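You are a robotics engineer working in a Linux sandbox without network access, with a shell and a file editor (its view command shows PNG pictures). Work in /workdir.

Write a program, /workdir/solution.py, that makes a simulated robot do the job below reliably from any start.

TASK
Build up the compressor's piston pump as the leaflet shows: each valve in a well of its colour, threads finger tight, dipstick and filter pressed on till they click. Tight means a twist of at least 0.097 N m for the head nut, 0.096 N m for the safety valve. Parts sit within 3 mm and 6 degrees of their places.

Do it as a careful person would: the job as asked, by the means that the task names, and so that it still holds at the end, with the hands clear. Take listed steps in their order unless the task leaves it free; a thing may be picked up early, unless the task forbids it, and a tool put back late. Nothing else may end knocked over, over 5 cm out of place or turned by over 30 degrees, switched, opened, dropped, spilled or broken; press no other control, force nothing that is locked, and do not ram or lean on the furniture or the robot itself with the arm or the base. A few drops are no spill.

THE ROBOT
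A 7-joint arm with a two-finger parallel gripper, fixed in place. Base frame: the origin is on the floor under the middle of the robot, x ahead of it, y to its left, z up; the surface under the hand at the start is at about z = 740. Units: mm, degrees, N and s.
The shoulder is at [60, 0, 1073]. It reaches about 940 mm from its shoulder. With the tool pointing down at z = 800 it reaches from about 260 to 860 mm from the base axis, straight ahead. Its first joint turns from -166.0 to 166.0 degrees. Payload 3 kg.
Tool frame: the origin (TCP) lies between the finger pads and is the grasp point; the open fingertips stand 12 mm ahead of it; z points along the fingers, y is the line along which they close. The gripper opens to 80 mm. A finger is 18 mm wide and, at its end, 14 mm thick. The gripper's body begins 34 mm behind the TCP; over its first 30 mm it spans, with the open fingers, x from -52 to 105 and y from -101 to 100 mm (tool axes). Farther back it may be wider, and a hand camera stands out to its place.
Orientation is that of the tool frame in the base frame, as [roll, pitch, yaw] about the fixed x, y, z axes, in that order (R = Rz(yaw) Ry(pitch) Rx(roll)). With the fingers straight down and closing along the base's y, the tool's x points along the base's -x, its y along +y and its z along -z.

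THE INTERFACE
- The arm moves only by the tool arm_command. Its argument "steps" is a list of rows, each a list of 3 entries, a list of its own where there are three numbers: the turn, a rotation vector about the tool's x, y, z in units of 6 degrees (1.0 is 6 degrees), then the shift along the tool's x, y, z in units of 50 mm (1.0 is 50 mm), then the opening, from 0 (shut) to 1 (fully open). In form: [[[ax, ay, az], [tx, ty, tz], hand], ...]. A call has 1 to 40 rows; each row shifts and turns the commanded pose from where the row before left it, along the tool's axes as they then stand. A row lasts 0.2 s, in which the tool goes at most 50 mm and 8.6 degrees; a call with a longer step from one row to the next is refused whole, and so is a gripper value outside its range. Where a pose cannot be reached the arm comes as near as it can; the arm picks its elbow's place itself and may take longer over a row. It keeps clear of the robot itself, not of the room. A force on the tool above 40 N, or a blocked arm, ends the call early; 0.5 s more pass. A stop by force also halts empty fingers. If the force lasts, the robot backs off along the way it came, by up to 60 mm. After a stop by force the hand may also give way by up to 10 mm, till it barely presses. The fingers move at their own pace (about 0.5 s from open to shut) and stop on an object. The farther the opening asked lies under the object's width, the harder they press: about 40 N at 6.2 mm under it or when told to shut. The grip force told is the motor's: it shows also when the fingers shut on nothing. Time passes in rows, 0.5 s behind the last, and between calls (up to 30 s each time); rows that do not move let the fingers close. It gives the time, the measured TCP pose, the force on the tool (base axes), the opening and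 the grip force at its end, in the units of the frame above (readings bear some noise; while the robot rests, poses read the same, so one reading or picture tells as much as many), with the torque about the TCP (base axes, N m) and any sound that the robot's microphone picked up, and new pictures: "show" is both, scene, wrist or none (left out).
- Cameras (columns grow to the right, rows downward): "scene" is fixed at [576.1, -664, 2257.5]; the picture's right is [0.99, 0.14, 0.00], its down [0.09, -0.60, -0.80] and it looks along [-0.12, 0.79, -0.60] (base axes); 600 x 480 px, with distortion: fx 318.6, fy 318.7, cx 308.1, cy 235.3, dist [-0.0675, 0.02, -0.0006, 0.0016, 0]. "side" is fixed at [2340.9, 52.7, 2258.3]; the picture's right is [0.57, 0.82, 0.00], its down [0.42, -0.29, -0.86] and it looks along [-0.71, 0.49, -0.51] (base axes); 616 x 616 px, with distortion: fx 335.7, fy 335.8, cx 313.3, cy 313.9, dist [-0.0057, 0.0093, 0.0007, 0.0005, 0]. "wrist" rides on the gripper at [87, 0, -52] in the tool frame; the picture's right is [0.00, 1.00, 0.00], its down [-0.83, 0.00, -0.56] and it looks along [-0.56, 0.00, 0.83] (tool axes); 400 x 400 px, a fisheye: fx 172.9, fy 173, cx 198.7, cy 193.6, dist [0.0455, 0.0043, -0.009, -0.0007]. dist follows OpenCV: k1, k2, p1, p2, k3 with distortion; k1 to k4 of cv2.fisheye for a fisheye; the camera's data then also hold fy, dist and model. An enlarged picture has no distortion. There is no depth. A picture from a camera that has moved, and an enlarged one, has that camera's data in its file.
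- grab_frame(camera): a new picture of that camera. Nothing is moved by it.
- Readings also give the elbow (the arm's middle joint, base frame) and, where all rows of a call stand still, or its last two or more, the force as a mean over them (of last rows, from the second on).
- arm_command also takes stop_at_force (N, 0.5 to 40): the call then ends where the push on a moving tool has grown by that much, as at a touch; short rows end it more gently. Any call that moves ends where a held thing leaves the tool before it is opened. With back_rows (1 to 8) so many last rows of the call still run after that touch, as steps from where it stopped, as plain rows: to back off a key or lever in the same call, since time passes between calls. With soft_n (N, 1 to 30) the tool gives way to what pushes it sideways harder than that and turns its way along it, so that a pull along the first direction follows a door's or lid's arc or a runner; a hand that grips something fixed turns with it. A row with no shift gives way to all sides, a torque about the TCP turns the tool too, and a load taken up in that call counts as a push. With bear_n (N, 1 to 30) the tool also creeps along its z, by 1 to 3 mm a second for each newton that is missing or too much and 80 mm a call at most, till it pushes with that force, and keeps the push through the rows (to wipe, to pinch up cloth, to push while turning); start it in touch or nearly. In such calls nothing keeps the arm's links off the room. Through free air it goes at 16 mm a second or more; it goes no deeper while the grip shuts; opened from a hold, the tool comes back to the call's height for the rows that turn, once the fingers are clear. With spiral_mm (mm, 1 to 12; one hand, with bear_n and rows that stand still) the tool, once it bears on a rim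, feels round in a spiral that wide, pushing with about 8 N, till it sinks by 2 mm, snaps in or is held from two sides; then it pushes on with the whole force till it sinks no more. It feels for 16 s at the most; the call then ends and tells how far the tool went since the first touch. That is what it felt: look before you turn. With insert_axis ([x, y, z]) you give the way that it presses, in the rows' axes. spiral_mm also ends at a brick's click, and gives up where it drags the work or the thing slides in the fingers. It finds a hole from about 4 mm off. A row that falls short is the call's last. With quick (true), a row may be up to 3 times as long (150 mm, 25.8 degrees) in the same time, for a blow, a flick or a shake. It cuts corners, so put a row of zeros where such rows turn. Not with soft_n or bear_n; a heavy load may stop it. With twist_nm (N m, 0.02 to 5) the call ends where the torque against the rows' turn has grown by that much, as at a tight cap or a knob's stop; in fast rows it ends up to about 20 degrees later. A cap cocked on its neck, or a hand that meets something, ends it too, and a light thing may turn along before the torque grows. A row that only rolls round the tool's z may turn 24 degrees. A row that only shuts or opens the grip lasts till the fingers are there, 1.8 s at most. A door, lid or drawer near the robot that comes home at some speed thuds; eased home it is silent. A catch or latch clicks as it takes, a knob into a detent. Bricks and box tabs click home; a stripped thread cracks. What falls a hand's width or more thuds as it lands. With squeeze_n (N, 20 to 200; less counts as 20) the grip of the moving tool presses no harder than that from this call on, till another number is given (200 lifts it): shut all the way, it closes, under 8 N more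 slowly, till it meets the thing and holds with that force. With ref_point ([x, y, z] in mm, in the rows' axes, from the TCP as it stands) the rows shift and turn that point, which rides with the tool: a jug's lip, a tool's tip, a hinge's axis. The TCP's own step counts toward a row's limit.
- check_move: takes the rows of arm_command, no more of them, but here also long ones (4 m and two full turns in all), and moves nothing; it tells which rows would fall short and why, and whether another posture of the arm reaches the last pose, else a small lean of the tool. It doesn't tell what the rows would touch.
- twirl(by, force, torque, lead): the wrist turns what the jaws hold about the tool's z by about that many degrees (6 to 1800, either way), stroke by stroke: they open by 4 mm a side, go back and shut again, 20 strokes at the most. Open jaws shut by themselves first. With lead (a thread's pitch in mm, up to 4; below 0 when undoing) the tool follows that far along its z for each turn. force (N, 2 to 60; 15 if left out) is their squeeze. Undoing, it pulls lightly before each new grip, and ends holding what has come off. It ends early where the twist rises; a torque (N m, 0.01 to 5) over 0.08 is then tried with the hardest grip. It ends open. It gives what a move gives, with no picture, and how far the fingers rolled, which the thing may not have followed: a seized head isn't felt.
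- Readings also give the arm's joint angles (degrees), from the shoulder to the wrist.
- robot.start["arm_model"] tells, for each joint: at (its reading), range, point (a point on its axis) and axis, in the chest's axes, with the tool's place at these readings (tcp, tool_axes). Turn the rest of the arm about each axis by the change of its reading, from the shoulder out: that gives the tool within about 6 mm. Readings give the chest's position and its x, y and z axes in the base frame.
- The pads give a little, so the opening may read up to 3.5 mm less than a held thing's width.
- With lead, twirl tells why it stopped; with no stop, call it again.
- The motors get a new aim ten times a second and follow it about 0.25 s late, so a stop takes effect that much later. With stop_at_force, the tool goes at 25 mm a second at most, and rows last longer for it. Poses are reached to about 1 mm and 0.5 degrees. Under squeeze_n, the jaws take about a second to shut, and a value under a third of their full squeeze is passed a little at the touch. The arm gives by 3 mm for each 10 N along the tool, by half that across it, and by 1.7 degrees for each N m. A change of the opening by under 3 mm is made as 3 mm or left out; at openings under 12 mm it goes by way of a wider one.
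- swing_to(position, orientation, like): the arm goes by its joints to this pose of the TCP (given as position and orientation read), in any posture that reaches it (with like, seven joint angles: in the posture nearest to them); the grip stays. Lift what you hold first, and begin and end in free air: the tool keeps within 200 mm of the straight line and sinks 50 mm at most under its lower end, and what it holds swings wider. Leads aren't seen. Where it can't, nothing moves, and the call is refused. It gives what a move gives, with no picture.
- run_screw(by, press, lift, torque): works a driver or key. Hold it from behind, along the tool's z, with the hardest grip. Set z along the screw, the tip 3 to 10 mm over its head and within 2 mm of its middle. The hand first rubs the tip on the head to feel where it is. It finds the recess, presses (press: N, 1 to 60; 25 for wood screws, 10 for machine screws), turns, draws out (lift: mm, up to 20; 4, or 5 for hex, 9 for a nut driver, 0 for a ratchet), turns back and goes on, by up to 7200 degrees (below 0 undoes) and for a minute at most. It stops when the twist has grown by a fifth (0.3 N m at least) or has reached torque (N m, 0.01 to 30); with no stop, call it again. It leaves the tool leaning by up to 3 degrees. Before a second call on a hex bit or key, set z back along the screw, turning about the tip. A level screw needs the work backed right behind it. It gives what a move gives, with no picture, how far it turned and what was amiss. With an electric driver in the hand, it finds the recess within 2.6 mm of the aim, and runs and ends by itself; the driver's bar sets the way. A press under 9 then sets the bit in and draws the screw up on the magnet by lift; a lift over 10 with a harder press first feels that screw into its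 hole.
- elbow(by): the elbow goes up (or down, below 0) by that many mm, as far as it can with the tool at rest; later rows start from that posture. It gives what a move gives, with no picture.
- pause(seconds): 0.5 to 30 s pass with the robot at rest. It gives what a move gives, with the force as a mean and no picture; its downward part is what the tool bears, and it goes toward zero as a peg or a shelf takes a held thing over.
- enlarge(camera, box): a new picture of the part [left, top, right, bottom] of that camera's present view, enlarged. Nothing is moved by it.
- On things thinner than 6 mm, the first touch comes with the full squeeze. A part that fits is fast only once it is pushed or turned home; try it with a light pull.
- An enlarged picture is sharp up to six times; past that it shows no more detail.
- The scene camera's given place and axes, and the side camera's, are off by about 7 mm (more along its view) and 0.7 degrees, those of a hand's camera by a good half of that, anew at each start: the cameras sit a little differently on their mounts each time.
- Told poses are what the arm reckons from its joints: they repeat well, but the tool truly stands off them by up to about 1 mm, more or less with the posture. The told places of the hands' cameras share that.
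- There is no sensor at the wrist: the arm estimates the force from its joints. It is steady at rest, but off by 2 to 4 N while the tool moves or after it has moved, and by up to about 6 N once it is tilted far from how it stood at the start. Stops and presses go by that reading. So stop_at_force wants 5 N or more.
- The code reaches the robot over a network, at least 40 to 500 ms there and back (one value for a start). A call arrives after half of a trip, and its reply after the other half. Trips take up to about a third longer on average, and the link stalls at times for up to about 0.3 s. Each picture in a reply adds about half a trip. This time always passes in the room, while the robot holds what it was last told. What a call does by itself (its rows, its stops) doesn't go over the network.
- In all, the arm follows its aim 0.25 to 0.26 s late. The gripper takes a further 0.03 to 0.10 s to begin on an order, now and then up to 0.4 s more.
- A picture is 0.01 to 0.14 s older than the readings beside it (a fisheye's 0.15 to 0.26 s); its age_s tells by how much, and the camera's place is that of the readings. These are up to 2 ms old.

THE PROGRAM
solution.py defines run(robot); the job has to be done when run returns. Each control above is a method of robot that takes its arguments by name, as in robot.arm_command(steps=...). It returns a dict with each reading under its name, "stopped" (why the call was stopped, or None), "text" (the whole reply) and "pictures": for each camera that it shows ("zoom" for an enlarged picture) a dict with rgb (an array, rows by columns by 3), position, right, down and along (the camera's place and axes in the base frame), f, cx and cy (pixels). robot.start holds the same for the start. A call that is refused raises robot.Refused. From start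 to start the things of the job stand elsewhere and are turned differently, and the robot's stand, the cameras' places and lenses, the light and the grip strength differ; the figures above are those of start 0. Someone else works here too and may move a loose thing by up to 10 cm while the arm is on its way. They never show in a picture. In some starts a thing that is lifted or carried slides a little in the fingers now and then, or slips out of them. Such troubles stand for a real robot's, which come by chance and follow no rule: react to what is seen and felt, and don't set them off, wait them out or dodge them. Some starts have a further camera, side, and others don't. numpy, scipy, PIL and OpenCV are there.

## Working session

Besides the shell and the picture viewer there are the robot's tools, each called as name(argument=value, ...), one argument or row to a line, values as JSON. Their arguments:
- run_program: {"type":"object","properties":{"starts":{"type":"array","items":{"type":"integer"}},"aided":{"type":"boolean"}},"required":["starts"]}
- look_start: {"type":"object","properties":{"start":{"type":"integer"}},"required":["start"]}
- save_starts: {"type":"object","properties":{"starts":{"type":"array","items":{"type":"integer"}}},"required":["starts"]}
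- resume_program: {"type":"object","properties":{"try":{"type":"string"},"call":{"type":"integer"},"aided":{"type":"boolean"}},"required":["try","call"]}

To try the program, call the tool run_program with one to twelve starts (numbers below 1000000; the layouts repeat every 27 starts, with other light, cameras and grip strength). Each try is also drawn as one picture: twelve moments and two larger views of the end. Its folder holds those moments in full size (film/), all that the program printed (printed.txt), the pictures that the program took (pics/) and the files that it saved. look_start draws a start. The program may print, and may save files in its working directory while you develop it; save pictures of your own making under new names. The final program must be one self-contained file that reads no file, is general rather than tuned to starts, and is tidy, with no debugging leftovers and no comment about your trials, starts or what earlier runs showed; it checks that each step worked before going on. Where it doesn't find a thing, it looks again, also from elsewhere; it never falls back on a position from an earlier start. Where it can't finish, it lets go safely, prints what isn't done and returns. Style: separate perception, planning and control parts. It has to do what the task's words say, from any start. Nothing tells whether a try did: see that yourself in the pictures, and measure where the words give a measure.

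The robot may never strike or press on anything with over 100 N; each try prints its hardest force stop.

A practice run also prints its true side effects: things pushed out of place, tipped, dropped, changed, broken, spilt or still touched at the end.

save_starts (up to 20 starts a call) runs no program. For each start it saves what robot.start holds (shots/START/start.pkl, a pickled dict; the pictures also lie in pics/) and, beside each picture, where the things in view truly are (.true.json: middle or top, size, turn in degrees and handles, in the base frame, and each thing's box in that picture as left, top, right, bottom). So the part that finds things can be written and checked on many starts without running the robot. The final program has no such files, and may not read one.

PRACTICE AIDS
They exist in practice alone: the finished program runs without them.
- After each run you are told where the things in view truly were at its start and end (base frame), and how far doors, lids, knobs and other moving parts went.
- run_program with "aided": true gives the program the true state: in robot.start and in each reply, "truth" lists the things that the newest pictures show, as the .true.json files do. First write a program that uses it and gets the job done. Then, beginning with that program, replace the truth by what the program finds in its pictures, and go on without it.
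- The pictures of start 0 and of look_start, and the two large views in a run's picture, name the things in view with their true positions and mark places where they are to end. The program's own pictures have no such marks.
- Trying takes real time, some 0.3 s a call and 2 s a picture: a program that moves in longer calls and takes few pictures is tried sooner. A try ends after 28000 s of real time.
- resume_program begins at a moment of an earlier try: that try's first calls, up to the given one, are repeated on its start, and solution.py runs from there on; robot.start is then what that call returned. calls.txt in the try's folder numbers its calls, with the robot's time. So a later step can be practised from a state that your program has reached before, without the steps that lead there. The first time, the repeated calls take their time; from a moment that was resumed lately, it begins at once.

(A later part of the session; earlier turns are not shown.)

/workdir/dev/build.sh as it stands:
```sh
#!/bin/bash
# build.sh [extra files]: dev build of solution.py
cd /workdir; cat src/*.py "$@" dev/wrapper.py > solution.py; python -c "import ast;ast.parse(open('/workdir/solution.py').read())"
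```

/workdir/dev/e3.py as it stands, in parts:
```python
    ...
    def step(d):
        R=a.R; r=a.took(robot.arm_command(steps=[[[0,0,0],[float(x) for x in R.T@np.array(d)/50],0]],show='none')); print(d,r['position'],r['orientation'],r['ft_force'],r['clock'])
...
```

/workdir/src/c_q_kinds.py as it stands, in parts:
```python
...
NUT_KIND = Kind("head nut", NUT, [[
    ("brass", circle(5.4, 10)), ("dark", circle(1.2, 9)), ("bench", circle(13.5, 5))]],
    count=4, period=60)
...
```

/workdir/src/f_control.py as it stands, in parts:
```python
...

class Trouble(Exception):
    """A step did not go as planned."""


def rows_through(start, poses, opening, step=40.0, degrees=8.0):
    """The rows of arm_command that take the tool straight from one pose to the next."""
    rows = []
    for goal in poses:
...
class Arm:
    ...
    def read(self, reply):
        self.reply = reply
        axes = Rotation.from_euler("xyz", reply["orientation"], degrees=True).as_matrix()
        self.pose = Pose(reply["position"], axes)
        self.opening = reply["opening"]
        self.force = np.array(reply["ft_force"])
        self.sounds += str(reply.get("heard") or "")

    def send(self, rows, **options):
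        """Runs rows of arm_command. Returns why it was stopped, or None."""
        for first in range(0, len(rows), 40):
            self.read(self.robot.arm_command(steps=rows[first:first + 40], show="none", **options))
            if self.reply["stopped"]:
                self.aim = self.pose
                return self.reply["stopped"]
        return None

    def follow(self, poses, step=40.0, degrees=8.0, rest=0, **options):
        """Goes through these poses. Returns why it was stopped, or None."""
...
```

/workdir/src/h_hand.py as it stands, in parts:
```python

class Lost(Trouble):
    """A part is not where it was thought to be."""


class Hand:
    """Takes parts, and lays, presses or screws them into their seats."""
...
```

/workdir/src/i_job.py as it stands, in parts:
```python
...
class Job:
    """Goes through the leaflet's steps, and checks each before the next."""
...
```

```bash
cd /workdir && ls -la --time-style=full-iso runs/026_start*/calls.txt runs/030*/calls.txt runs/029*/calls.txt; cat dev/x11.py dev/x12.py | head -60; cat dev/lg.py dev/v.py dev/vf.py dev/lib.py
```

```text
-rw-r--r-- 1 agent agent   296 1970-01-01 00:00:00.000000000 +0000 runs/026_start10/calls.txt
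-rw-r--r-- 1 agent agent   296 1970-01-01 00:00:00.000000000 +0000 runs/026_start11/calls.txt
-rw-r--r-- 1 agent agent   298 1970-01-01 00:00:00.000000000 +0000 runs/026_start12/calls.txt
-rw-r--r-- 1 agent agent   298 1970-01-01 00:00:00.000000000 +0000 runs/026_start13/calls.txt
-rw-r--r-- 1 agent agent   298 1970-01-01 00:00:00.000000000 +0000 runs/026_start14/calls.txt
-rw-r--r-- 1 agent agent   298 1970-01-01 00:00:00.000000000 +0000 runs/026_start15/calls.txt
-rw-r--r-- 1 agent agent   298 1970-01-01 00:00:00.000000000 +0000 runs/026_start16/calls.txt
-rw-r--r-- 1 agent agent   296 1970-01-01 00:00:00.000000000 +0000 runs/026_start17/calls.txt
-rw-r--r-- 1 agent agent   296 1970-01-01 00:00:00.000000000 +0000 runs/026_start18/calls.txt
-rw-r--r-- 1 agent agent   298 1970-01-01 00:00:00.000000000 +0000 runs/026_start19/calls.txt
-rw-r--r-- 1 agent agent   296 1970-01-01 00:00:00.000000000 +0000 runs/026_start20/calls.txt
-rw-r--r-- 1 agent agent   298 1970-01-01 00:00:00.000000000 +0000 runs/026_start9/calls.txt
-rw-r--r-- 1 agent agent  2399 1970-01-01 00:00:00.000000000 +0000 runs/029_start0/calls.txt
-rw-r--r-- 1 agent agent 13307 1970-01-01 00:00:00.000000000 +0000 runs/029_start11/calls.txt
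-rw-r--r-- 1 agent agent  1968 1970-01-01 00:00:00.000000000 +0000 runs/029_start15/calls.txt
-rw-r--r-- 1 agent agent  8285 1970-01-01 00:00:00.000000000 +0000 runs/030_start0/calls.txt
-rw-r--r-- 1 agent agent  4975 1970-01-01 00:00:00.000000000 +0000 runs/030_start11/calls.txt
-rw-r--r-- 1 agent agent 14380 1970-01-01 00:00:00.000000000 +0000 runs/030_start15/calls.txt
def run(robot):
    x=Res(robot,LAYERS+[(SAFETY_VALVE,(24,0,44)),(FILTER_BASE,(-17,0,55))]); a=x.arm
    def tz(n): return [(t['centre'],t['tilt']) for t in TAP.last_truth if t['name']==n]
    x.look(x.fixed[-1],'base',1.2)
    print('--- element')
    held,g=x.round_pick('pleated element',ELEMENT,(679,162),22,(0,180),36,20)
    seat=Pose([-17,0,59.3])
    held=x.place(ELEMENT,held,g,seat,14,stop=-1,step=.8,force=6,spread=(3,.5,6,1,5,0))
    x.release(ELEMENT,seat,46,spread=(1.5,1.5,4,1,1,0)); print(tz('pleated element'))
    print('--- cover')
    held,g=x.round_pick('filter cover',COVER,(501,216),20,(0,180),50,40)
    held=x.place(COVER,held,g,seat,22,stop=-1,step=.8,force=6,spread=(3,.5,6,1,5,0))
    x.look(Body(COVER,a.pose@held),'on',1.2); print(tz('filter cover'))
    push(x,None,14); x.look(Body(COVER,a.pose@held),'pushed',1.2); print(tz('filter cover'))
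    x.release(COVER,seat,60,spread=(1.5,1.5,4,1,1,0)); print(tz('filter cover'))
    print('--- dipstick')
    t=x.truth('pump dipstick'); c=np.array(t['centre']); a.opening_aim=34
    a.travel(Pose(c+Z*70,fingers_down(bearing(c-SHOULDER)))); p=x.eye.look(c+np.array([[40,40,0],[-40,-40,0],[40,-40,0],[-40,40,0]]))
    def lying(h): return Pose([*c[:2],751.],turn(h*Z)@turn(-95*Y))   # h: heading of the tip
    pose,ag=max((locate(Body(DIPSTICK,lying(h)),[p],(2,5,5,10,4,0)) for h in range(0,360,20)),key=lambda f:f[1]); print(pose.p,pose.R[:,2],ag)
    d=unit(-pose.R[:,2]*(1,1,0)); h=bearing(d); print('tip heading',h)
    grip=pose@np.array([0,0,22.]); R=fingers_down(h); R=turn(-45*np.cross(Z,d))@R; print(R[:,2],R[:,0])
    g=Pose([*grip[:2],756.5],R); a.travel(g.shifted(Z*40)); p=x.look(Body(DIPSTICK,pose),'hover'); pose,ag=locate(Body(DIPSTICK,pose),[p],(1,3,3,4,3,0)); print(pose.p,pose.R[:,2],ag,a.reply['joint angles'])
    a.follow([g],step=3,rest=2,stop_at_force=8); rd(a,'down'); p=x.look(Body(DIPSTICK,pose),'at'); held=p.tool.inverse()@pose; print(held.p,held.R[:,2])
    a.set_opening(0,200); rd(a,'shut'); a.move(a.aim.shifted(Z*40),step=10,rest=2)
    def inhand(held):
        p=x.look(Body(DIPSTICK,a.pose@held),'inhand'); q,ag=locate(Body(DIPSTICK,p.tool@held),[p],(2,1,2,1,5,1),x.fixed,p.tool); held=p.tool.inverse()@q; print('held',held.p,held.R[:,2],ag); return held,p
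    held,p=inhand(held)
    for k in (-1,1):
        seat=x.pump@Pose(OIL_HOLE,turn((90+90*k)*Z)); goal=seat@held.inverse()
        if (goal.R[:,2]@x.pump.R[:,0])<0: break
    print(x.pump.R.T@goal.R)
    a.travel(goal.shifted(Z*75))
    for hgt in (50,41,None):
        held,p=inhand(held); goal=seat@held.inverse(); print('  off',P6(seat.inverse()@p.tool@held),a.reply['joint angles'])
        if hgt: a.move(a.aim_for(goal.shifted(Z*hgt),p.tool),step=5,rest=2)
    goal=a.aim_for(goal,p.tool)
    for hgt in (25,12,-1):
        st=a.follow([goal.shifted(Z*hgt)],step=2,rest=2,stop_at_force=6); rd(a,'insert'); print('   part at',P6(seat.inverse()@a.pose@held)); x.look(Body(DIPSTICK,a.pose@held),'in',1.2)
        if st: break
    push(x,None,14); held,p=inhand(held); print('   part at',P6(seat.inverse()@a.pose@held),tz('pump dipstick'))
    a.set_opening(34); a.move(a.aim.nudged(np.array([0,0,-50.,0,0,0])),rest=2); x.look(Body(DIPSTICK,seat),'done',1.2); print(tz('pump dipstick'))
def run(robot):
    x=Res(robot,LAYERS+[(SAFETY_VALVE,(24,0,44)),(FILTER_BASE,(-17,0,55))]); a=x.arm
    def tz(n): return [(t['centre'],t['tilt']) for t in TAP.last_truth if t['name']==n]
    print('--- dipstick')
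    t=x.truth('pump dipstick'); c=np.array(t['centre']); a.opening_aim=34
    a.travel(Pose(c+Z*70,fingers_down(bearing(c-SHOULDER)))); p=x.eye.look(c+np.array([[40,40,0],[-40,-40,0],[40,-40,0],[-40,40,0]]))
    def lying(h): return Pose([*c[:2],751.],turn(h*Z)@turn(-95*Y))   # h: heading of the tip
    pose,ag=max((locate(Body(DIPSTICK,lying(h)),[p],(2,5,5,10,4,0)) for h in range(0,360,20)),key=lambda f:f[1]); print(pose.p,pose.R[:,2],ag)
    d=unit(-pose.R[:,2]*(1,1,0)); h=bearing(d); print('tip heading',h)
    grip=pose@np.array([0,0,22.]); R=fingers_down(h+180); R=turn(-45*np.cross(Z,d))@R; print(R[:,2],R[:,0])
    g=Pose([*grip[:2],756.5],R); b=bearing(c-SHOULDER); sw(x,from_polar([b,520,1080,0,0,0]),[b,10,0,100,0,70,0]); a.travel(from_polar([b,520,1080,170,0,0])); sw(x,Pose(g.p+Z*200,R),[b,-20,0,150,0,10,-180]); a.move(g.shifted(Z*40),rest=2); p=x.look(Body(DIPSTICK,pose),'hover'); pose,ag=locate(Body(DIPSTICK,pose),[p],(1,3,3,4,3,0)); print(pose.p,pose.R[:,2],ag,a.reply['joint angles'])
    a.follow([g],step=3,rest=2,stop_at_force=8); rd(a,'down'); p=x.look(Body(DIPSTICK,pose),'at'); held=p.tool.inverse()@pose; print(held.p,held.R[:,2])
    a.set_opening(0,200); rd(a,'shut'); a.move(a.aim.shifted(Z*40),step=10,rest=2)
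    def inhand(held):
        p=x.look(Body(DIPSTICK,a.pose@held),'inhand'); q,ag=locate(Body(DIPSTICK,p.tool@held),[p],(3,1,3,1,8,1),x.fixed,p.tool); held=p.tool.inverse()@q; print('held',held.p,held.R[:,2],ag); return held,p
    held,p=inhand(held)
    for k in (-1,1):
        seat=x.pump@Pose(OIL_HOLE,turn((90+90*k)*Z)); goal=seat@held.inverse()
"lg.py run a b : calls"
from lib import *
def lg(r,a,b):
    log=loadrun(glob.glob(f'/workdir/runs/{r}*')[0])
    for n in range(a,min(b+1,len(log))):
        e=log[n]; R=e.get('reply')
        if R is None: print(n,e['name'],'REFUSED',e['refused'][:100]); continue
        if 'position' not in R: print(n,e['name']); continue
        print(n,e['name'][:5],len(e['args'].get('steps',[])),f"{R['clock']:.1f}",R['position'],np.round(R['orientation']).astype(int),np.round(R['ft_force']).astype(int),R['ft_torque'][2],'op',R['opening'],R['finger_force'],R.get('heard') or '',(R['stopped'] or '')[:50])
    return log
if __name__=='__main__': lg(sys.argv[1],int(sys.argv[2]),int(sys.argv[3]))
"v.py run [from to] : montage of a run's enlarged pictures"
from lib import *
P,log=runpics(sys.argv[1]); a=int(sys.argv[2]) if len(sys.argv)>2 else 0; b=int(sys.argv[3]) if len(sys.argv)>3 else 9999
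P=[p for p in P if a<=p.n<=b]; n=len(P); cols=2 if n<=4 else 3 if n<=6 else 4 if n<=12 else 6 if n<=30 else 8
mont([p.rgb for p in P],cols,'/workdir/view/a.png',[f'{p.n} {" ".join(p.tags)}' for p in P],size=min(500,1600//cols))
"vf.py run n n n... : pictures with their last fit drawn"
from lib import *
P,log=runpics(sys.argv[1]); ns=[int(a) for a in sys.argv[2:]]; ims=[];L=[]
for n in ns:
    p=min(P,key=lambda p:abs(p.n-n)); f=log[p.n].get('fits',[])
    B=[Body(globals()[f[-1][0][0]],Pose(*f[-1][2]))] if f and f[-1][0] else []
    ims.append(show(p,B,k=2)); L.append(f'{p.n} {f[-1][3]:.2f}' if f else str(p.n))
cols=min(len(ims),3 if len(ims)<=6 else 4)
mont(ims,cols,'/workdir/view/a.png',L,size=min(600,1600//cols))
"offline helpers: the program's code plus old logs as Pictures"
import sys,glob,pickle
sys.path.insert(0,'/workdir/dev')
import tools
from tools import loadrun,mont,R_of
import numpy as np
np.set_printoptions(precision=2,suppress=True,linewidth=200)
tag=lambda *a,**k:None
for f in sorted(glob.glob('/workdir/src/*.py')): exec(compile(open(f).read(),f,'exec'))
_th=np.arctan2(.5626,.8267)
NOM=Pose([86.45,0,-52.7],np.array([[0,1,0],[-np.cos(_th),0,-np.sin(_th)],[-np.sin(_th),0,np.cos(_th)]]).T)
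def told(p):
    R=np.array([p['right'],p['down'],p['along']]).T; u,_,v=np.linalg.svd(R); return Pose(p['position'],u@v)
def old(p,mount=NOM,opening=None,nom=NOM):
    q=Picture(p,told(p)@nom.inverse(),mount,p.get('opening',80) if opening is None else opening); q.tag=p.get('tag'); return q
def show(pic,bodies=(),k=2,others=(),col=(255,0,255)):
    im=cv2.resize(pic.rgb,None,fx=k,fy=k,interpolation=cv2.INTER_CUBIC)
    for b in bodies:
        s=Sight(pic,b,[o for o in list(bodies)+list(others) if o is not b])
        for u,v in pic.project(b.pose@s.edges[:,:3]):
            cv2.circle(im,(int(round((u+.5)*k-.5)),int(round((v+.5)*k-.5))),1,col,-1)
    return im
def rect(pic,pose,w,h,res):
    xs=(np.arange(int(w/res))+.5)*res-w/2; ys=h/2-(np.arange(int(h/res))+.5)*res
    a,b=np.meshgrid(xs,ys); uv=pic.project(pose@np.stack([a,b,0*a],-1)).astype(np.float32)
    return cv2.remap(pic.rgb,uv[...,0],uv[...,1],cv2.INTER_CUBIC)
def fitshape(build,x0,pose,pics,spread=(9,9,0,0,0,0),others=(),fixed=(),reaches=(1.5,1,.7,.5,.5,.4),sag=.4):
    "build(**params)->Shape; fits params, pose and a small shift of each picture"
    names=[k for k in x0 if k not in fixed]; x={k:v+(0 if k in fixed else .00137*(i+1)**1.3) for i,(k,v) in enumerate(x0.items())}; free=np.flatnonzero(spread)
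    sags=np.zeros((len(pics),3)); nf=len(free); nn=len(names)
    for reach in reaches:
        sh=build(**x); J=[];E=[]
        for n,p in enumerate(pics):
            ps=pose.shifted(sags[n])
            eye=ps.inverse()@p.camera.p; all_=sh.edges_from(eye); mask=p.shows(ps@all_[:,:3],[Body(sh,ps),*others])
            S=Sight(p,Body(sh,ps),others); pl=p.camera.inverse()@ps
            if len(S.edges)<5: continue
            S.search(pl,reach); e=S.errors(pl); cols=np.zeros((len(e),nf+nn+sags.size))
            for c,i in enumerate(free): cols[:,c]=(S.errors(pl.nudged(np.eye(6)[i]*1e-3))-e)/1e-3
            for i in range(3): cols[:,nf+nn+3*n+i]=(S.errors(p.camera.inverse()@ps.shifted(np.eye(3)[i]*1e-3))-e)/1e-3
            for c,k in enumerate(names):
                for h in(1e-5,-1e-5):
                    ed=build(**{**x,k:x[k]+h}).edges_from(eye)
                    if len(ed)==len(mask): break
                S.edges=ed[mask]; cols[:,nf+c]=(S.errors(pl)-e)/h
            J.append(cols); E.append(e)
        J=np.vstack(J);E=np.concatenate(E); d=np.zeros(J.shape[1])
        pr=np.r_[np.full(nf+nn,.5),np.full(sags.size,9/sag**2)]; cur=np.r_[np.zeros(nf+nn),sags.ravel()]
        for _ in range(8):
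            w=1/(1+((E+J@d)/max(.6,reach))**2); H=(J.T*w)@J+np.diag(pr); d=-np.linalg.solve(H,(J.T*w)@E+pr*cur)
        st=np.zeros(6); st[free]=d[:nf]; pose=pose.nudged(st); sags+=d[nf+nn:].reshape(-1,3)
        for k,v in zip(names,d[nf:]): x[k]+=v
    sd=np.sqrt(np.diag(np.linalg.inv(H)))[nf:]
    print('pose',pose.p,round(pose.yaw,2),'med',round(float(np.median(abs(E))),2),'sag',abs(sags).max(0),'\n   ',' '.join(f'{k}={x[k]:.2f}({s:.2f})' for k,s in zip(names,sd)))
    return build(**x),[pose.shifted(s) for s in sags]
def runpics(d,mount=None):
    "the run's enlarged pictures as Pictures, with tags"
    log=loadrun(d if '/' in d else glob.glob(f'/workdir/runs/{d}*')[0]); out=[]
    for n,e in enumerate(log):
        if 'pic' in e:
            q=Picture(e['reply']['pictures']['zoom'],Pose(*e['pic']['tool']),mount or Pose(*e['pic']['mount']),min(e['pic']['opening'],79.9))
            q.tags=dict(e.get('tags',[])); q.n=n; q.truth=e['reply'].get('truth'); q.file=e['reply']['pictures']['zoom']['file']; out.append(q)
    return out,log
```

```bash
cd /workdir && cat > dev/upto.py <<'EOF'

_do=Job.do
class _Stop(Exception): pass
def _do2(self,step):
    if step.kind is NUT_KIND: raise Trouble('dev stop')
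    _do(self,step)
Job.do=_do2
EOF
python - <<'EOF'
import re
p='/workdir/src/f_control.py'; s=open(p).read()
s=s.replace('''class Trouble(Exception):
    """A step did not go as planned."""
''','''class Trouble(Exception):
    """A step did not go as planned."""


class Lost(Trouble):
    """A part is not where it was thought to be."""
''')
s=s.replace('''            if self.reply["stopped"]:
                self.aim = self.pose
                return self.reply["stopped"]
''','''            if self.reply["stopped"]:
                self.aim = self.pose
                if "left the tool" in self.reply["stopped"]:
                    raise Lost("it slipped out of the fingers")
                return self.reply["stopped"]
''')
open(p,'w').write(s)
p='/workdir/src/h_hand.py'; s=open(p).read()
s=s.replace('''class Lost(Trouble):
    """A part is not where it was thought to be."""


''','')
open(p,'w').write(s)
EOF
dev/build.sh dev/upto.py
```

```text
(no output)
```

run_program(
  starts=[0,11,13],
  aided=true,
)

```text
start 0: the program crashed; ended at 101 s after 79 calls; force stops 0; side effects: none; picture: runs/031_start0/film.png
truly, at the start (base frame, mm): copper gasket middle [88.0, 481.0, 755.0], turned -46.0 degrees; valve plate middle [317.0, 739.0, 745.0], turned -150.0 degrees; delivery valve middle [257.0, 482.0, 747.0], turned -173.0 degrees; intake valve middle [302.0, 253.0, 747.0], turned 45.0 degrees; head gasket middle [157.0, 548.0, 755.0], turned -46.0 degrees; cylinder head middle [615.0, 148.0, 767.0], turned -135.0 degrees; pleated element middle [487.0, 229.0, 751.0], turned 71.0 degrees; pump dipstick middle [-29.0, 677.0, 750.0], turned 128.0 degrees; safety valve middle [117.0, 704.0, 793.0], turned -28.0 degrees; filter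 base middle [726.0, 67.0, 749.0], turned 106.0 degrees; filter cover middle [752.0, 304.0, 754.0], turned -50.0 degrees; gasket rest middle [122.0, 515.0, 747.0], turned -46.0 degrees; drilled block middle [131.0, 730.0, 760.0], turned -28.0 degrees
truly, at the end (base frame, mm): copper gasket middle [88.0, 481.0, 755.0], turned -46.0 degrees; valve plate middle [317.0, 739.0, 745.0], turned -150.0 degrees; delivery valve middle [758.0, 172.0, 747.0], turned 129.0 degrees; intake valve middle [566.0, 274.0, 747.0], turned -20.0 degrees; head gasket middle [157.0, 548.0, 755.0], turned -46.0 degrees; cylinder head middle [615.0, 148.0, 767.0], turned -135.0 degrees; pleated element middle [487.0, 229.0, 751.0], turned 71.0 degrees; head nut middle [509.0, 100.0, 745.0], turned 14.0 degrees; filter base middle [726.0, 67.0, 749.0], turned 106.0 degrees; filter cover middle [752.0, 304.0, 754.0], turned -50.0 degrees
cpu 41 s, 79 calls
Traceback (most recent call last):
  File "solution.py", line 1794, in run
    try: _run(TAP)
         ~~~~^^^^^
  File "solution.py", line 1750, in run
    job.run()
    ~~~~~~~^^
  File "solution.py", line 1809, in g
    try: r=f(self,*a,**k)
           ~^^^^^^^^^^^^^
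  File "solution.py", line 1652, in run
    self.clear_out(part, step)
    ~~~~~~~~~~~~~~^^^^^^^^^^^^
  File "solution.py", line 1659, in clear_out
    plan = self.planner.moving(part, step, self.scene.pump.pose @ Pose(step.seat))
  File "solution.py", line 1809, in g
    try: r=f(self,*a,**k)
           ~^^^^^^^^^^^^^
  File "solution.py", line 1127, in moving
    for place in self.bare_places(part)[:300:7]:
                 ~~~~~~~~~~~~~~~~^^^^^^
  File "solution.py", line 1112, in bare_places
    bare = np.flatnonzero(self.scene.is_bare(points))
                          ~~~~~~~~~~~~~~~~~~^^^^^^^^
  File "solution.py", line 788, in is_bare
    seen = np.any([view.share("bench", points.reshape(-1, 1, 3)) > 0.9 for view in self.views], axis=0)
                   ~~~~~~~~~~^^^^^^^^^^^^^^^^^^^^^^^^^^^^^^^^^^^
  File "solution.py", line 690, in share
    return (sample(self.masks[paint], pixels) * self.picture.contains(pixels, 0)).mean(-1)
            ~~~~~~^^^^^^^^^^^^^^^^^^^^^^^^^^^
  File "solution.py", line 499, in sample
    return cv2.remap(image, pixels[..., 0], pixels[..., 1], cv2.INTER_LINEAR,
           ~~~~~~~~~^^^^^^^^^^^^^^^^^^^^^^^^^^^^^^^^^^^^^^^^^^^^^^^^^^^^^^^^^
cv2.error: OpenCV(4.12.0) /io/opencv/modules/imgproc/src/imgwarp.cpp:1713: error: (-215:Assertion failed) dst.cols < SHRT_MAX && dst.rows < SHRT_MAX && src.cols < SHRT_MAX && src.rows < SHRT_MAX in function 'remap'

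start 11: the program ran to its end; ended at 437 s after 270 calls; force stops 0; side effects: none; picture: runs/031_start11/film.png
truly, at the start (base frame, mm): copper gasket middle [194.0, 460.0, 755.0], turned -32.0 degrees; valve plate middle [417.0, 637.0, 745.0], turned -172.0 degrees; delivery valve middle [393.0, 267.0, 747.0], turned -67.0 degrees; delivery valve middle [691.0, 197.0, 747.0], turned -4.0 degrees; intake valve middle [525.0, 175.0, 747.0], turned 17.0 degrees; intake valve middle [606.0, 296.0, 747.0], turned -147.0 degrees; head gasket middle [244.0, 542.0, 755.0], turned -32.0 degrees; cylinder head middle [780.0, 307.0, 767.0], turned 45.0 degrees; pleated element middle [586.0, 228.0, 751.0], turned -44.0 degrees; pump dipstick middle [279.0, 770.0, 750.0], turned -138.0 degrees; filter base middle [497.0, 257.0, 749.0], turned -126.0 degrees; filter cover middle [676.0, 97.0, 754.0], turned -71.0 degrees
truly, at the end (base frame, mm): copper gasket middle [496.0, 425.0, 853.0], turned -45.0 degrees; valve plate middle [495.0, 424.0, 859.0], turned -45.0 degrees; delivery valve middle [501.0, 401.0, 864.0], turned 22.0 degrees; head gasket middle [495.0, 424.0, 864.0], turned -45.0 degrees; cylinder head middle [495.0, 425.0, 892.0], turned -45.0 degrees; pleated element middle [586.0, 228.0, 751.0], turned -44.0 degrees; head nut middle [593.0, 130.0, 745.0], turned 164.0 degrees; head nut middle [725.0, 337.0, 745.0], turned -130.0 degrees; pump dipstick middle [564.0, 356.0, 798.0], turned -34.0 degrees; filter base middle [497.0, 257.0, 749.0], turned -126.0 degrees; filter cover middle [676.0, 97.0, 754.0], turned -71.0 degrees; leaflet middle [655.0, 685.0, 873.0], turned -44.0 degrees; gasket rest middle [219.0, 501.0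, 747.0], turned -32.0 degrees
Stopped: dev stop.
Not done: head nut, head nut, head nut, head nut, safety valve, filter base, filter element, filter cover
cpu 37 s, 270 calls

start 13: the program crashed; ended at 60 s after 47 calls; force stops 0; side effects: none; picture: runs/031_start13/film.png
truly, at the start (base frame, mm): copper gasket middle [171.0, 641.0, 755.0], turned -30.0 degrees; valve plate middle [392.0, 738.0, 745.0], turned -29.0 degrees; delivery valve middle [630.0, 222.0, 747.0], turned -4.0 degrees; intake valve middle [330.0, 321.0, 747.0], turned -132.0 degrees; head gasket middle [219.0, 725.0, 755.0], turned -30.0 degrees; cylinder head middle [521.0, 374.0, 767.0], turned -139.0 degrees; pleated element middle [577.0, 623.0, 751.0], turned 130.0 degrees; head nut middle [150.0, 792.0, 745.0], turned 67.0 degrees; pump dipstick middle [333.0, 488.0, 750.0], turned -82.0 degrees; safety valve middle [2.0, 715.0, 793.0], turned -43.0 degrees; filter base middle [693.0, 431.0, 749.0], turned 88.0 degrees; filter cover middle [551.0, 273.0, 754.0], turned -144.0 degrees
truly, at the end (base frame, mm): copper gasket middle [171.0, 641.0, 755.0], turned -30.0 degrees; valve plate middle [392.0, 738.0, 745.0], turned -29.0 degrees; delivery valve middle [597.0, 451.0, 747.0], turned 110.0 degrees; delivery valve middle [630.0, 222.0, 747.0], turned -4.0 degrees; intake valve middle [330.0, 321.0, 747.0], turned -132.0 degrees; intake valve middle [613.0, 308.0, 747.0], turned -71.0 degrees; head gasket middle [219.0, 725.0, 755.0], turned -30.0 degrees; cylinder head middle [521.0, 374.0, 767.0], turned -139.0 degrees; pleated element middle [577.0, 623.0, 751.0], turned 130.0 degrees; head nut middle [150.0, 792.0, 745.0], turned 67.0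 degrees; head nut middle [408.0, 446.0, 745.0], turned 75.0 degrees; head nut middle [268.0, 541.0, 745.0], turned -59.0 degrees; pump dipstick middle [333.0, 488.0, 750.0], turned -82.0 degrees; filter base middle [693.0, 431.0, 749.0], turned 88.0 degrees; filter cover middle [551.0, 273.0, 754.0], turned -144.0 degrees; leaflet middle [673.0, 771.0, 873.0], turned -44.0 degrees
cpu 15 s, 47 calls
Traceback (most recent call last):
  File "solution.py", line 1794, in run
    try: _run(TAP)
         ~~~~^^^^^
  File "solution.py", line 1750, in run
    job.run()
    ~~~~~~~^^
  File "solution.py", line 1809, in g
    try: r=f(self,*a,**k)
           ~^^^^^^^^^^^^^
  File "solution.py", line 1652, in run
    self.clear_out(part, step)
    ~~~~~~~~~~~~~~^^^^^^^^^^^^
  File "solution.py", line 1659, in clear_out
    plan = self.planner.moving(part, step, self.scene.pump.pose @ Pose(step.seat))
  File "solution.py", line 1809, in g
    try: r=f(self,*a,**k)
           ~^^^^^^^^^^^^^
  File "solution.py", line 1127, in moving
    for place in self.bare_places(part)[:300:7]:
                 ~~~~~~~~~~~~~~~~^^^^^^
  File "solution.py", line 1112, in bare_places
    bare = np.flatnonzero(self.scene.is_bare(points))
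                          ~~~~~~~~~~~~~~~~~~^^^^^^^^
  File "solution.py", line 788, in is_bare
    seen = np.any([view.share("bench", points.reshape(-1, 1, 3)) > 0.9 for view in self.views], axis=0)
                   ~~~~~~~~~~^^^^^^^^^^^^^^^^^^^^^^^^^^^^^^^^^^^
  File "solution.py", line 690, in share
    return (sample(self.masks[paint], pixels) * self.picture.contains(pixels, 0)).mean(-1)
            ~~~~~~^^^^^^^^^^^^^^^^^^^^^^^^^^^
  File "solution.py", line 499, in sample
    return cv2.remap(image, pixels[..., 0], pixels[..., 1], cv2.INTER_LINEAR,
           ~~~~~~~~~^^^^^^^^^^^^^^^^^^^^^^^^^^^^^^^^^^^^^^^^^^^^^^^^^^^^^^^^^
cv2.error: OpenCV(4.12.0) /io/opencv/modules/imgproc/src/imgwarp.cpp:1713: error: (-215:Assertion failed) dst.cols < SHRT_MAX && dst.rows < SHRT_MAX && src.cols < SHRT_MAX && src.rows < SHRT_MAX in function 'remap'
```

```bash
cd /workdir && grep -v "  held" runs/031_start11/diag.txt; grep -v "  held" runs/031_start0/diag.txt;  grep -v "  held" runs/031_start13/diag.txt
```

```text
[22 26s] pump True (array([496.02, 424.07, 852.14]), np.float64(-44.9)) mount [ 82.71   3.02 -51.94]
[33 38s]   rejected cylinder head [497. 726.]
[36 42s]   rejected head nut [295. 730.]
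[55 56s] searched 7 views; lacks []
[55 56s] COPPER GASKET direct r 479 lean 0 [0. 0. 7.] cpu 0
[63 74s]     took ag 0.90 off [-0.9 -0.1 -0.6] op 56.0
[63 74s]     way (28, [36, 36, 36, 31, 38, 77, 87, 133, 176, 176]) cpu 0.6
[64 82s]     carried; q [47.4, 20.9, -3.5, 114.4, 2.0, 44.8, -92.0]
[71 92s]     in at [-0.5  0.   8.4  0.  -0.1  0.2]
[74 96s]     inspect off=[-0.46 -0.95  0.04  0.45] agreement=0.97
[74 96s] DIPSTICK direct r 802 lean 90 [ 0.  0. 22.] cpu 0
[83 110s]     took ag 0.63 off [-0.   0.  -1.3] op 12.8
[83 110s]     way (46, [27, 28, 40, 61, 68, 124, 171, 207, 217, 222, 222, 222, 222, 222, 200, 200]) cpu 1.4
[85 124s]     carried; q [2.3, 53.1, 17.3, 82.3, 58.8, 104.3, 46.4]
[116 175s]     in at [-0.9 -1.   0.8 -0.4  0.2  0.5]
[122 181s]     press clicked=1.0
[125 185s]     inspect off=[-1.42 -1.09  0.56  0.74] agreement=0.73
[125 185s] VALVE PLATE direct r 731 lean 0 [ 0.  0. 14.] cpu 0
[134 200s]     took ag 0.87 off [ 0.1 -0.3  0.5] op 56.0
[134 200s]     way (28, [24, 24, 36, 58, 61, 83, 135, 183, 183, 183]) cpu 0.5
[135 208s]     carried; q [15.3, 23.8, 30.5, 113.2, -16.0, 47.1, -80.5]
[142 218s]     in at [-0.5 -0.2  0.5  0.2 -0.1 -0. ]
[149 231s]     inspect off=[ 0.58 -0.14  0.4   0.33] agreement=0.7
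[149 231s] BLUE VALVE direct r 497 lean 0 [ 0.   0.  19.5] cpu 0
[158 247s]     took ag 0.92 off [1.6 0.9 1.3] op 15.4
[158 247s]     way (26, [29, 40, 40, 35, 35, 135, 135, 154, 181]) cpu 0.5
[159 255s]     carried; q [31.5, 23.1, 11.6, 110.6, -7.3, 47.1, -46.1]
[166 263s]     in at [ 1.   0.7 -0.2  0.3  1.1 -0. ]
[169 267s]     inspect off=[-0.31  0.13 -0.04  0.66] agreement=0.99
[169 267s] BLUE VALVE direct r 622 lean 0 [ 0.   0.  19.5] cpu 0
[178 281s]     took ag 0.85 off [ 1.  -0.1  1.1] op 15.7
[178 281s]     way (21, [29, 29, 29, 115, 181, 189, 181]) cpu 0.4
[179 288s]     carried; q [39.9, 22.9, 6.6, 110.3, -4.4, 48.0, -44.2]
[186 297s]     in at [ 2.2  0.2 -0.7  0.7 -1.6  1.1]
[189 300s]     inspect off=[ 0.48  0.15 -0.58  0.47] agreement=0.99
[189 300s] RED VALVE direct r 662 lean 0 [ 0.   0.  19.5] cpu 0
[198 315s]     took ag 0.85 off [0.7 0.7 1.5] op 15.4
[198 315s]     way (20, [29, 29, 29, 70, 135, 188, 188]) cpu 0.6
[199 322s]     carried; q [31.5, 18.7, 11.0, 116.0, -5.2, 46.4, -35.6]
[206 331s]     in at [ 0.1  0.2  0.6 -0.4 -0.1 -0.6]
[209 335s]     inspect off=[ 0.44 -0.18 -0.07  0.21] agreement=0.96
[209 335s] RED VALVE direct r 427 lean 0 [ 0.   0.  19.5] cpu 0
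[218 348s]     took ag 0.90 off [2.  0.8 0.8] op 15.7
[218 348s]     way (13, [29, 50, 135, 153, 181]) cpu 0.5
[219 354s]     carried; q [46.5, 19.3, -0.3, 116.0, -0.3, 45.6, -34.4]
[226 362s]     in at [-0.4  0.8  1.1  0.5  0.3  0.9]
[229 366s]     inspect off=[ 0.1   0.39 -0.09  0.04] agreement=0.98
[229 366s] HEAD GASKET direct r 572 lean 0 [0. 0. 7.] cpu 0
[238 380s]     took ag 0.86 off [-1.   0.2 -0.4] op 55.4
[238 380s]     way (20, [36, 36, 104, 176, 176, 181, 181]) cpu 0.6
[239 387s]     carried; q [48.6, 20.9, -4.8, 113.6, 2.8, 45.9, -92.7]
[246 396s]     in at [-0.8 -0.3  7.9  0.3  0.   0.1]
[249 400s]     inspect off=[-0.33 -0.11 -0.51  0.24] agreement=0.89
[249 400s] CYLINDER HEAD direct r 783 lean 0 [ 0.  0. 25.] cpu 0
[258 414s]     took ag 0.77 off [0.4 0.6 0.1] op 56.0
[258 414s]     way (25, [46, 46, 45, 45, 71, 136, 194, 194, 194]) cpu 0.6
[259 422s]     carried; q [59.9, 20.0, -16.5, 114.0, 7.6, 46.6, 83.4]
[266 431s]     in at [-0.7 -0.8  0.5 -0.3  0.3 -0.1]
[269 435s]     inspect off=[-0.25 -0.24  0.01  0.14] agreement=0.83
[269 435s]    !! run Trouble('dev stop')
[19 22s] pump True (array([424.22, 424.54, 852.16]), np.float64(-44.9)) mount [ 87.28   0.85 -63.26]
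[79 101s] searched 22 views; lacks ['head nut']
[79 101s] moving copper gasket r 482 None cpu 0
[79 101s]    !! moving error("OpenCV(4.12.0) /io/opencv/modules/imgproc/src/imgwarp.cpp:1713: error: (-215:Assertion failed) dst.cols < SHRT_MAX && dst.rows < SHRT_MAX && src.cols < SHRT_MAX && src.rows < SHRT_MAX in function 'remap'\n")
[19 27s] pump True (array([422.8 , 566.75, 852.78]), np.float64(-44.7)) mount [ 85.58  -0.49 -57.38]
[47 59s] searched 5 views; lacks []
[47 59s]    !! moving error("OpenCV(4.12.0) /io/opencv/modules/imgproc/src/imgwarp.cpp:1713: error: (-215:Assertion failed) dst.cols < SHRT_MAX && dst.rows < SHRT_MAX && src.cols < SHRT_MAX && src.rows < SHRT_MAX in function 'remap'\n")
```

```bash
cd /workdir && sed -n '/DIPSTICK/,/VALVE PLATE/p' runs/031_start11/diag.txt; cat dev/why.py; cat dev/plan.py; cat dev/mkscenes.py
```

```text
[74 96s] DIPSTICK direct r 802 lean 90 [ 0.  0. 22.] cpu 0
[83 110s]       held [-6.6 -0.1 -1.4 -0.  -0.9  0.6] 0.63 lag [1.  1.1 0.8] F [-1. -0.  1.] 
[83 110s]     took ag 0.63 off [-0.   0.  -1.3] op 12.8
[83 110s]     way (46, [27, 28, 40, 61, 68, 124, 171, 207, 217, 222, 222, 222, 222, 222, 200, 200]) cpu 1.4
[85 124s]     carried; q [2.3, 53.1, 17.3, 82.3, 58.8, 104.3, 46.4]
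[87 128s]       held [-6.3 -0.2 -0.5  0.2 -0.4  0.5] 0.66 lag [-1.2 -1.   0.3] F [ 0. -1.  2.] 
[89 130s]       held [-6.2 -0.3 -0.3 -0.2 -0.4  1.1] 0.69 lag [-0.8 -1.   0.3] F [-1. -1.  0.] 
[92 136s]       held [-6.4 -0.4 -0.6 -0.3 -0.4  0.3] 0.78 lag [ 0.4 -0.8 -0.3] F [-1. -2.  0.] stopped in r
[95 141s]       held [-6.5 -0.3 -0.9 -0.1 -0.5  0.1] 0.71 lag [ 0.5 -0.4  0.1] F [-2. -1.  1.] 
[97 143s]       held [-6.4 -0.3 -0.8 -0.1 -0.6  0. ] 0.72 lag [ 0.1 -0.1 -0.6] F [-1. -0.  0.] 
[100 149s]       held [-6.4 -0.3 -0.7 -0.1 -0.3 -0.8] 0.73 lag [ 0.7 -0.3 -0.5] F [-1. -3.  0.] stopped in r
[103 154s]       held [-6.4 -0.2 -0.5  0.1 -0.2 -0.4] 0.65 lag [ 0.1 -0.3 -1. ] F [-2.  0.  1.] 
[105 156s]       held [-6.6 -0.3 -1.  -0.1 -0.5 -0.1] 0.70 lag [ 0.2 -0.3 -0.5] F [-3. -2. -1.] 
[108 162s]       held [-6.4 -0.4 -0.7 -0.2 -0.4 -0.9] 0.74 lag [ 0.1 -0.4 -0.3] F [-1. -2.  2.] stopped in r
[111 167s]       held [-6.5 -0.3 -0.8  0.  -0.3  0.1] 0.67 lag [-0.3 -0.7 -0.6] F [-0. -1.  0.] 
[113 169s]       held [-6.4 -0.3 -0.7 -0.1 -0.3  0.5] 0.68 lag [-0.8 -0.7 -0.7] F [-1. -2.  0.] 
[116 175s]       held [-6.6 -0.3 -0.9 -0.2 -0.3  0.5] 0.76 lag [ 0.3 -1.2 -0.6] F [-5.  0.  0.] 
[116 175s]     in at [-0.9 -1.   0.8 -0.4  0.2  0.5]
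[122 181s]     press clicked=1.0
[125 185s]     inspect off=[-1.42 -1.09  0.56  0.74] agreement=0.73
[125 185s] VALVE PLATE direct r 731 lean 0 [ 0.  0. 14.] cpu 0
from plan import *
def why(s,kind,xy,n=6):
    sc,pl=scene_of(s); K=pl.kinematics
    part=min(sc.of_kind(kind),key=lambda t:np.linalg.norm((sc.pump.pose.inverse()@t.pose.p)[:2]-xy)); step=[t for t in leaflet_steps() if t.kind is kind][0]; res=[]
    for g in step.spare:
        for pose in alike(part.pose,kind.period):
            tool=g.at(pose,740); pts=tool@hand_skin(g.opening)
            if pts[:,2].min()<741 or sc.room(pts,2,part)<-8: continue
            ang=K.posture(tool)
            if ang is None: continue
            nm=lambda b:getattr(getattr(b,'kind',None),'name','pump' if b is sc.pump else 'fix')
            hr=min((round(b.room(pts,30),1),nm(b)) for b in sc.bodies(part)); wr=min((round(b.room(K.wrist_skin(ang),30),1),nm(b)) for b in sc.bodies(part))
            b=min(sc.bodies(part),key=lambda b:b.room(pts,30)); at=hand_skin(g.opening)[np.argmin(b.distance(pts))]
            res.append((min(hr[0],wr[0]),hr,at.round(),wr,np.round(turn_vector(fingers_down(0).T@g.pose.R)),g.pose.p,g.skew,g.rake,round(twist_of(tool)),ang.round(),K.ascent(tool) is not None))
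    res.sort(key=lambda r:-r[0]); print(s,kind.name,len(res))
    for r in res[:n]: print('  ',*r)
    print('spots',len(pl.bare_places(part)))
if __name__=='__main__':
    why(13,NUT_KIND,(-31,149),4); why(14,PLATE_KIND,(-522,52),4); why(13,PLATE_KIND,(-145,90),2)
from det import *
SC=pickle.load(open('/workdir/dev/scenes.pkl','rb'))
def scene_of(s):
    d=SC[s]; sc=Scene(); sc.pump=Body(PUMP,Pose(*d['pump'])); sc.fixtures.append(sc.pump)
    for n,p,R in d['things']:
        if n=='leaflet' and s==3: continue
        sc.add(Thing(KN[n].shape,Pose(p,R),KN[n]))
    sc.is_bare=lambda pts:(lambda q:((abs(q[...,0])<590)&(q[...,1]>-230)&(q[...,1]<300)).all(1))(sc.pump.pose.inverse()@pts)
    return sc,Planner(Kinematics(d['start']),sc)
def lean_(g): return round(float(Pose(axes=g.pose.R@fingers_down(0).T).tilt))
def dry(s):
    sc,pl=scene_of(s); J=Job.__new__(Job); J.scene=sc; J.planner=pl; out=[]; t0=time.time()
    for part,step in pl.awkward(leaflet_steps()):
        plan=pl.moving(part,step,sc.pump.pose@Pose(step.seat)); out.append(f"[{step.kind.name.split()[-1]} r{radius_of(part.pose.p):.0f} "+(f"{lean_(plan.grasp)} c{plan.grasp.cost:.0f} room {sc.room(plan.grasp.at(plan.source,740)@hand_skin(plan.grasp.opening),12,part):.0f}]" if plan else "no %s]"%any(pl.taking(part,g)[0] is not None for g in step.spare)))
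        if plan: part.pose=plan.target
    for step in leaflet_steps():
        seat=J.seat_of(step); txt=''
        for _ in range(2):
            try: part,plan,direct=J.choose(step,seat)
            except Trouble as e:
                part=(sc.of_kind(step.kind) or [None])[0]; txt+=f'FAIL(r{radius_of(part.pose.p):.0f} {(sc.pump.pose.inverse()@part.pose.p)[:2].round()})' if part else 'missing'; break
            if direct: txt+=str(lean_(plan.grasp) or ''); break
            txt+=f'mv{lean_(plan.grasp)}(r{radius_of(part.pose.p):.0f})'; part.pose=plan.target
        if part: part.pose=seat; sc.loose.remove(part); sc.fitted.append(part)
        if txt: out.append(step.kind.name.split()[-1]+':'+txt)
    #V=[pl.viewpoint(np.r_[(sc.pump.pose@(x,y,0))[:2],740],NOM) for x,y in Scout.ROUND_THE_PUMP+Scout.FARTHER_OUT]
    return f"{s} {time.time()-t0:.0f}s "+' '.join(out)
if __name__=='__main__':
    from multiprocessing import Pool
    for r in Pool(2).imap(dry,[int(a) for a in sys.argv[1:]] or range(21)): print(r,flush=True)
from det import *
out={}
for s in range(21):
    if s<9:
        log=loadrun(f'/workdir/runs/009_start{s}'); P=[old(e['reply']['pictures']['zoom']) for e in log if 'zoom' in e.get('reply',{}).get('pictures',{})]
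    else:
        P,log=runpics(f'/workdir/runs/026_start{s}'); P=[p for p in P if 'survey' in p.tags]
    T=truths(log); bench=bench_colour(P); PP=[Paints(p,bench) for p in P]
    F=sorted([f for pp in PP for f in pp.spot(PUMP_KIND,740)],key=lambda f:-f[0])[:4]
    pump,ag=max((locate(Body(PUMP,f[1]),P,(10,10,3,0,0,4)) for f in F),key=lambda f:f[1])
    if s==13: pump=Pose.level((425,570,852),-47)
    pump.p[2]=852; things=[]
    for n,k in KN.items():
        if n=='pump': continue
        tt=[t for t in T if t['name']==n]
        if tt and n!='pump dipstick':
            for t in tt: things.append((n,Pose.level([*t['centre'][:2],740],t['yaw'])@(Pose((0,-96.5,0)) if n=='leaflet' else k.resting)))
        else:
            F=[f for pp in PP for f in pp.spot(k,740) if Body(PUMP,pump).distance(f[1].p[None])[0]>(50 if n=='leaflet' else 0) and (n!='leaflet' or abs(wrap(f[1].yaw-pump.yaw))<15)]
            if F: things.append((n,max(F,key=lambda f:f[0])[1]))
    out[s]=dict(pump=(pump.p,pump.R),things=[(n,p.p,p.R) for n,p in things],start={k:log[0]['reply'][k] for k in('arm_model','chest position','chest axes')})
    L=np.array([pump.inverse()@p.p for n,p in things if n!='leaflet']); print(s,round(ag,2),'r %.0f b %.0f yaw %.0f'%(radius_of(pump.p),bearing(pump.p-SHOULDER),pump.yaw),len(things),L.min(0)[:2].round(),L.max(0)[:2].round(),[(pump.inverse()@p.p)[:2].round() for n,p in things if n=='leaflet'])
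pickle.dump(out,open('scenes.pkl','wb'))
```

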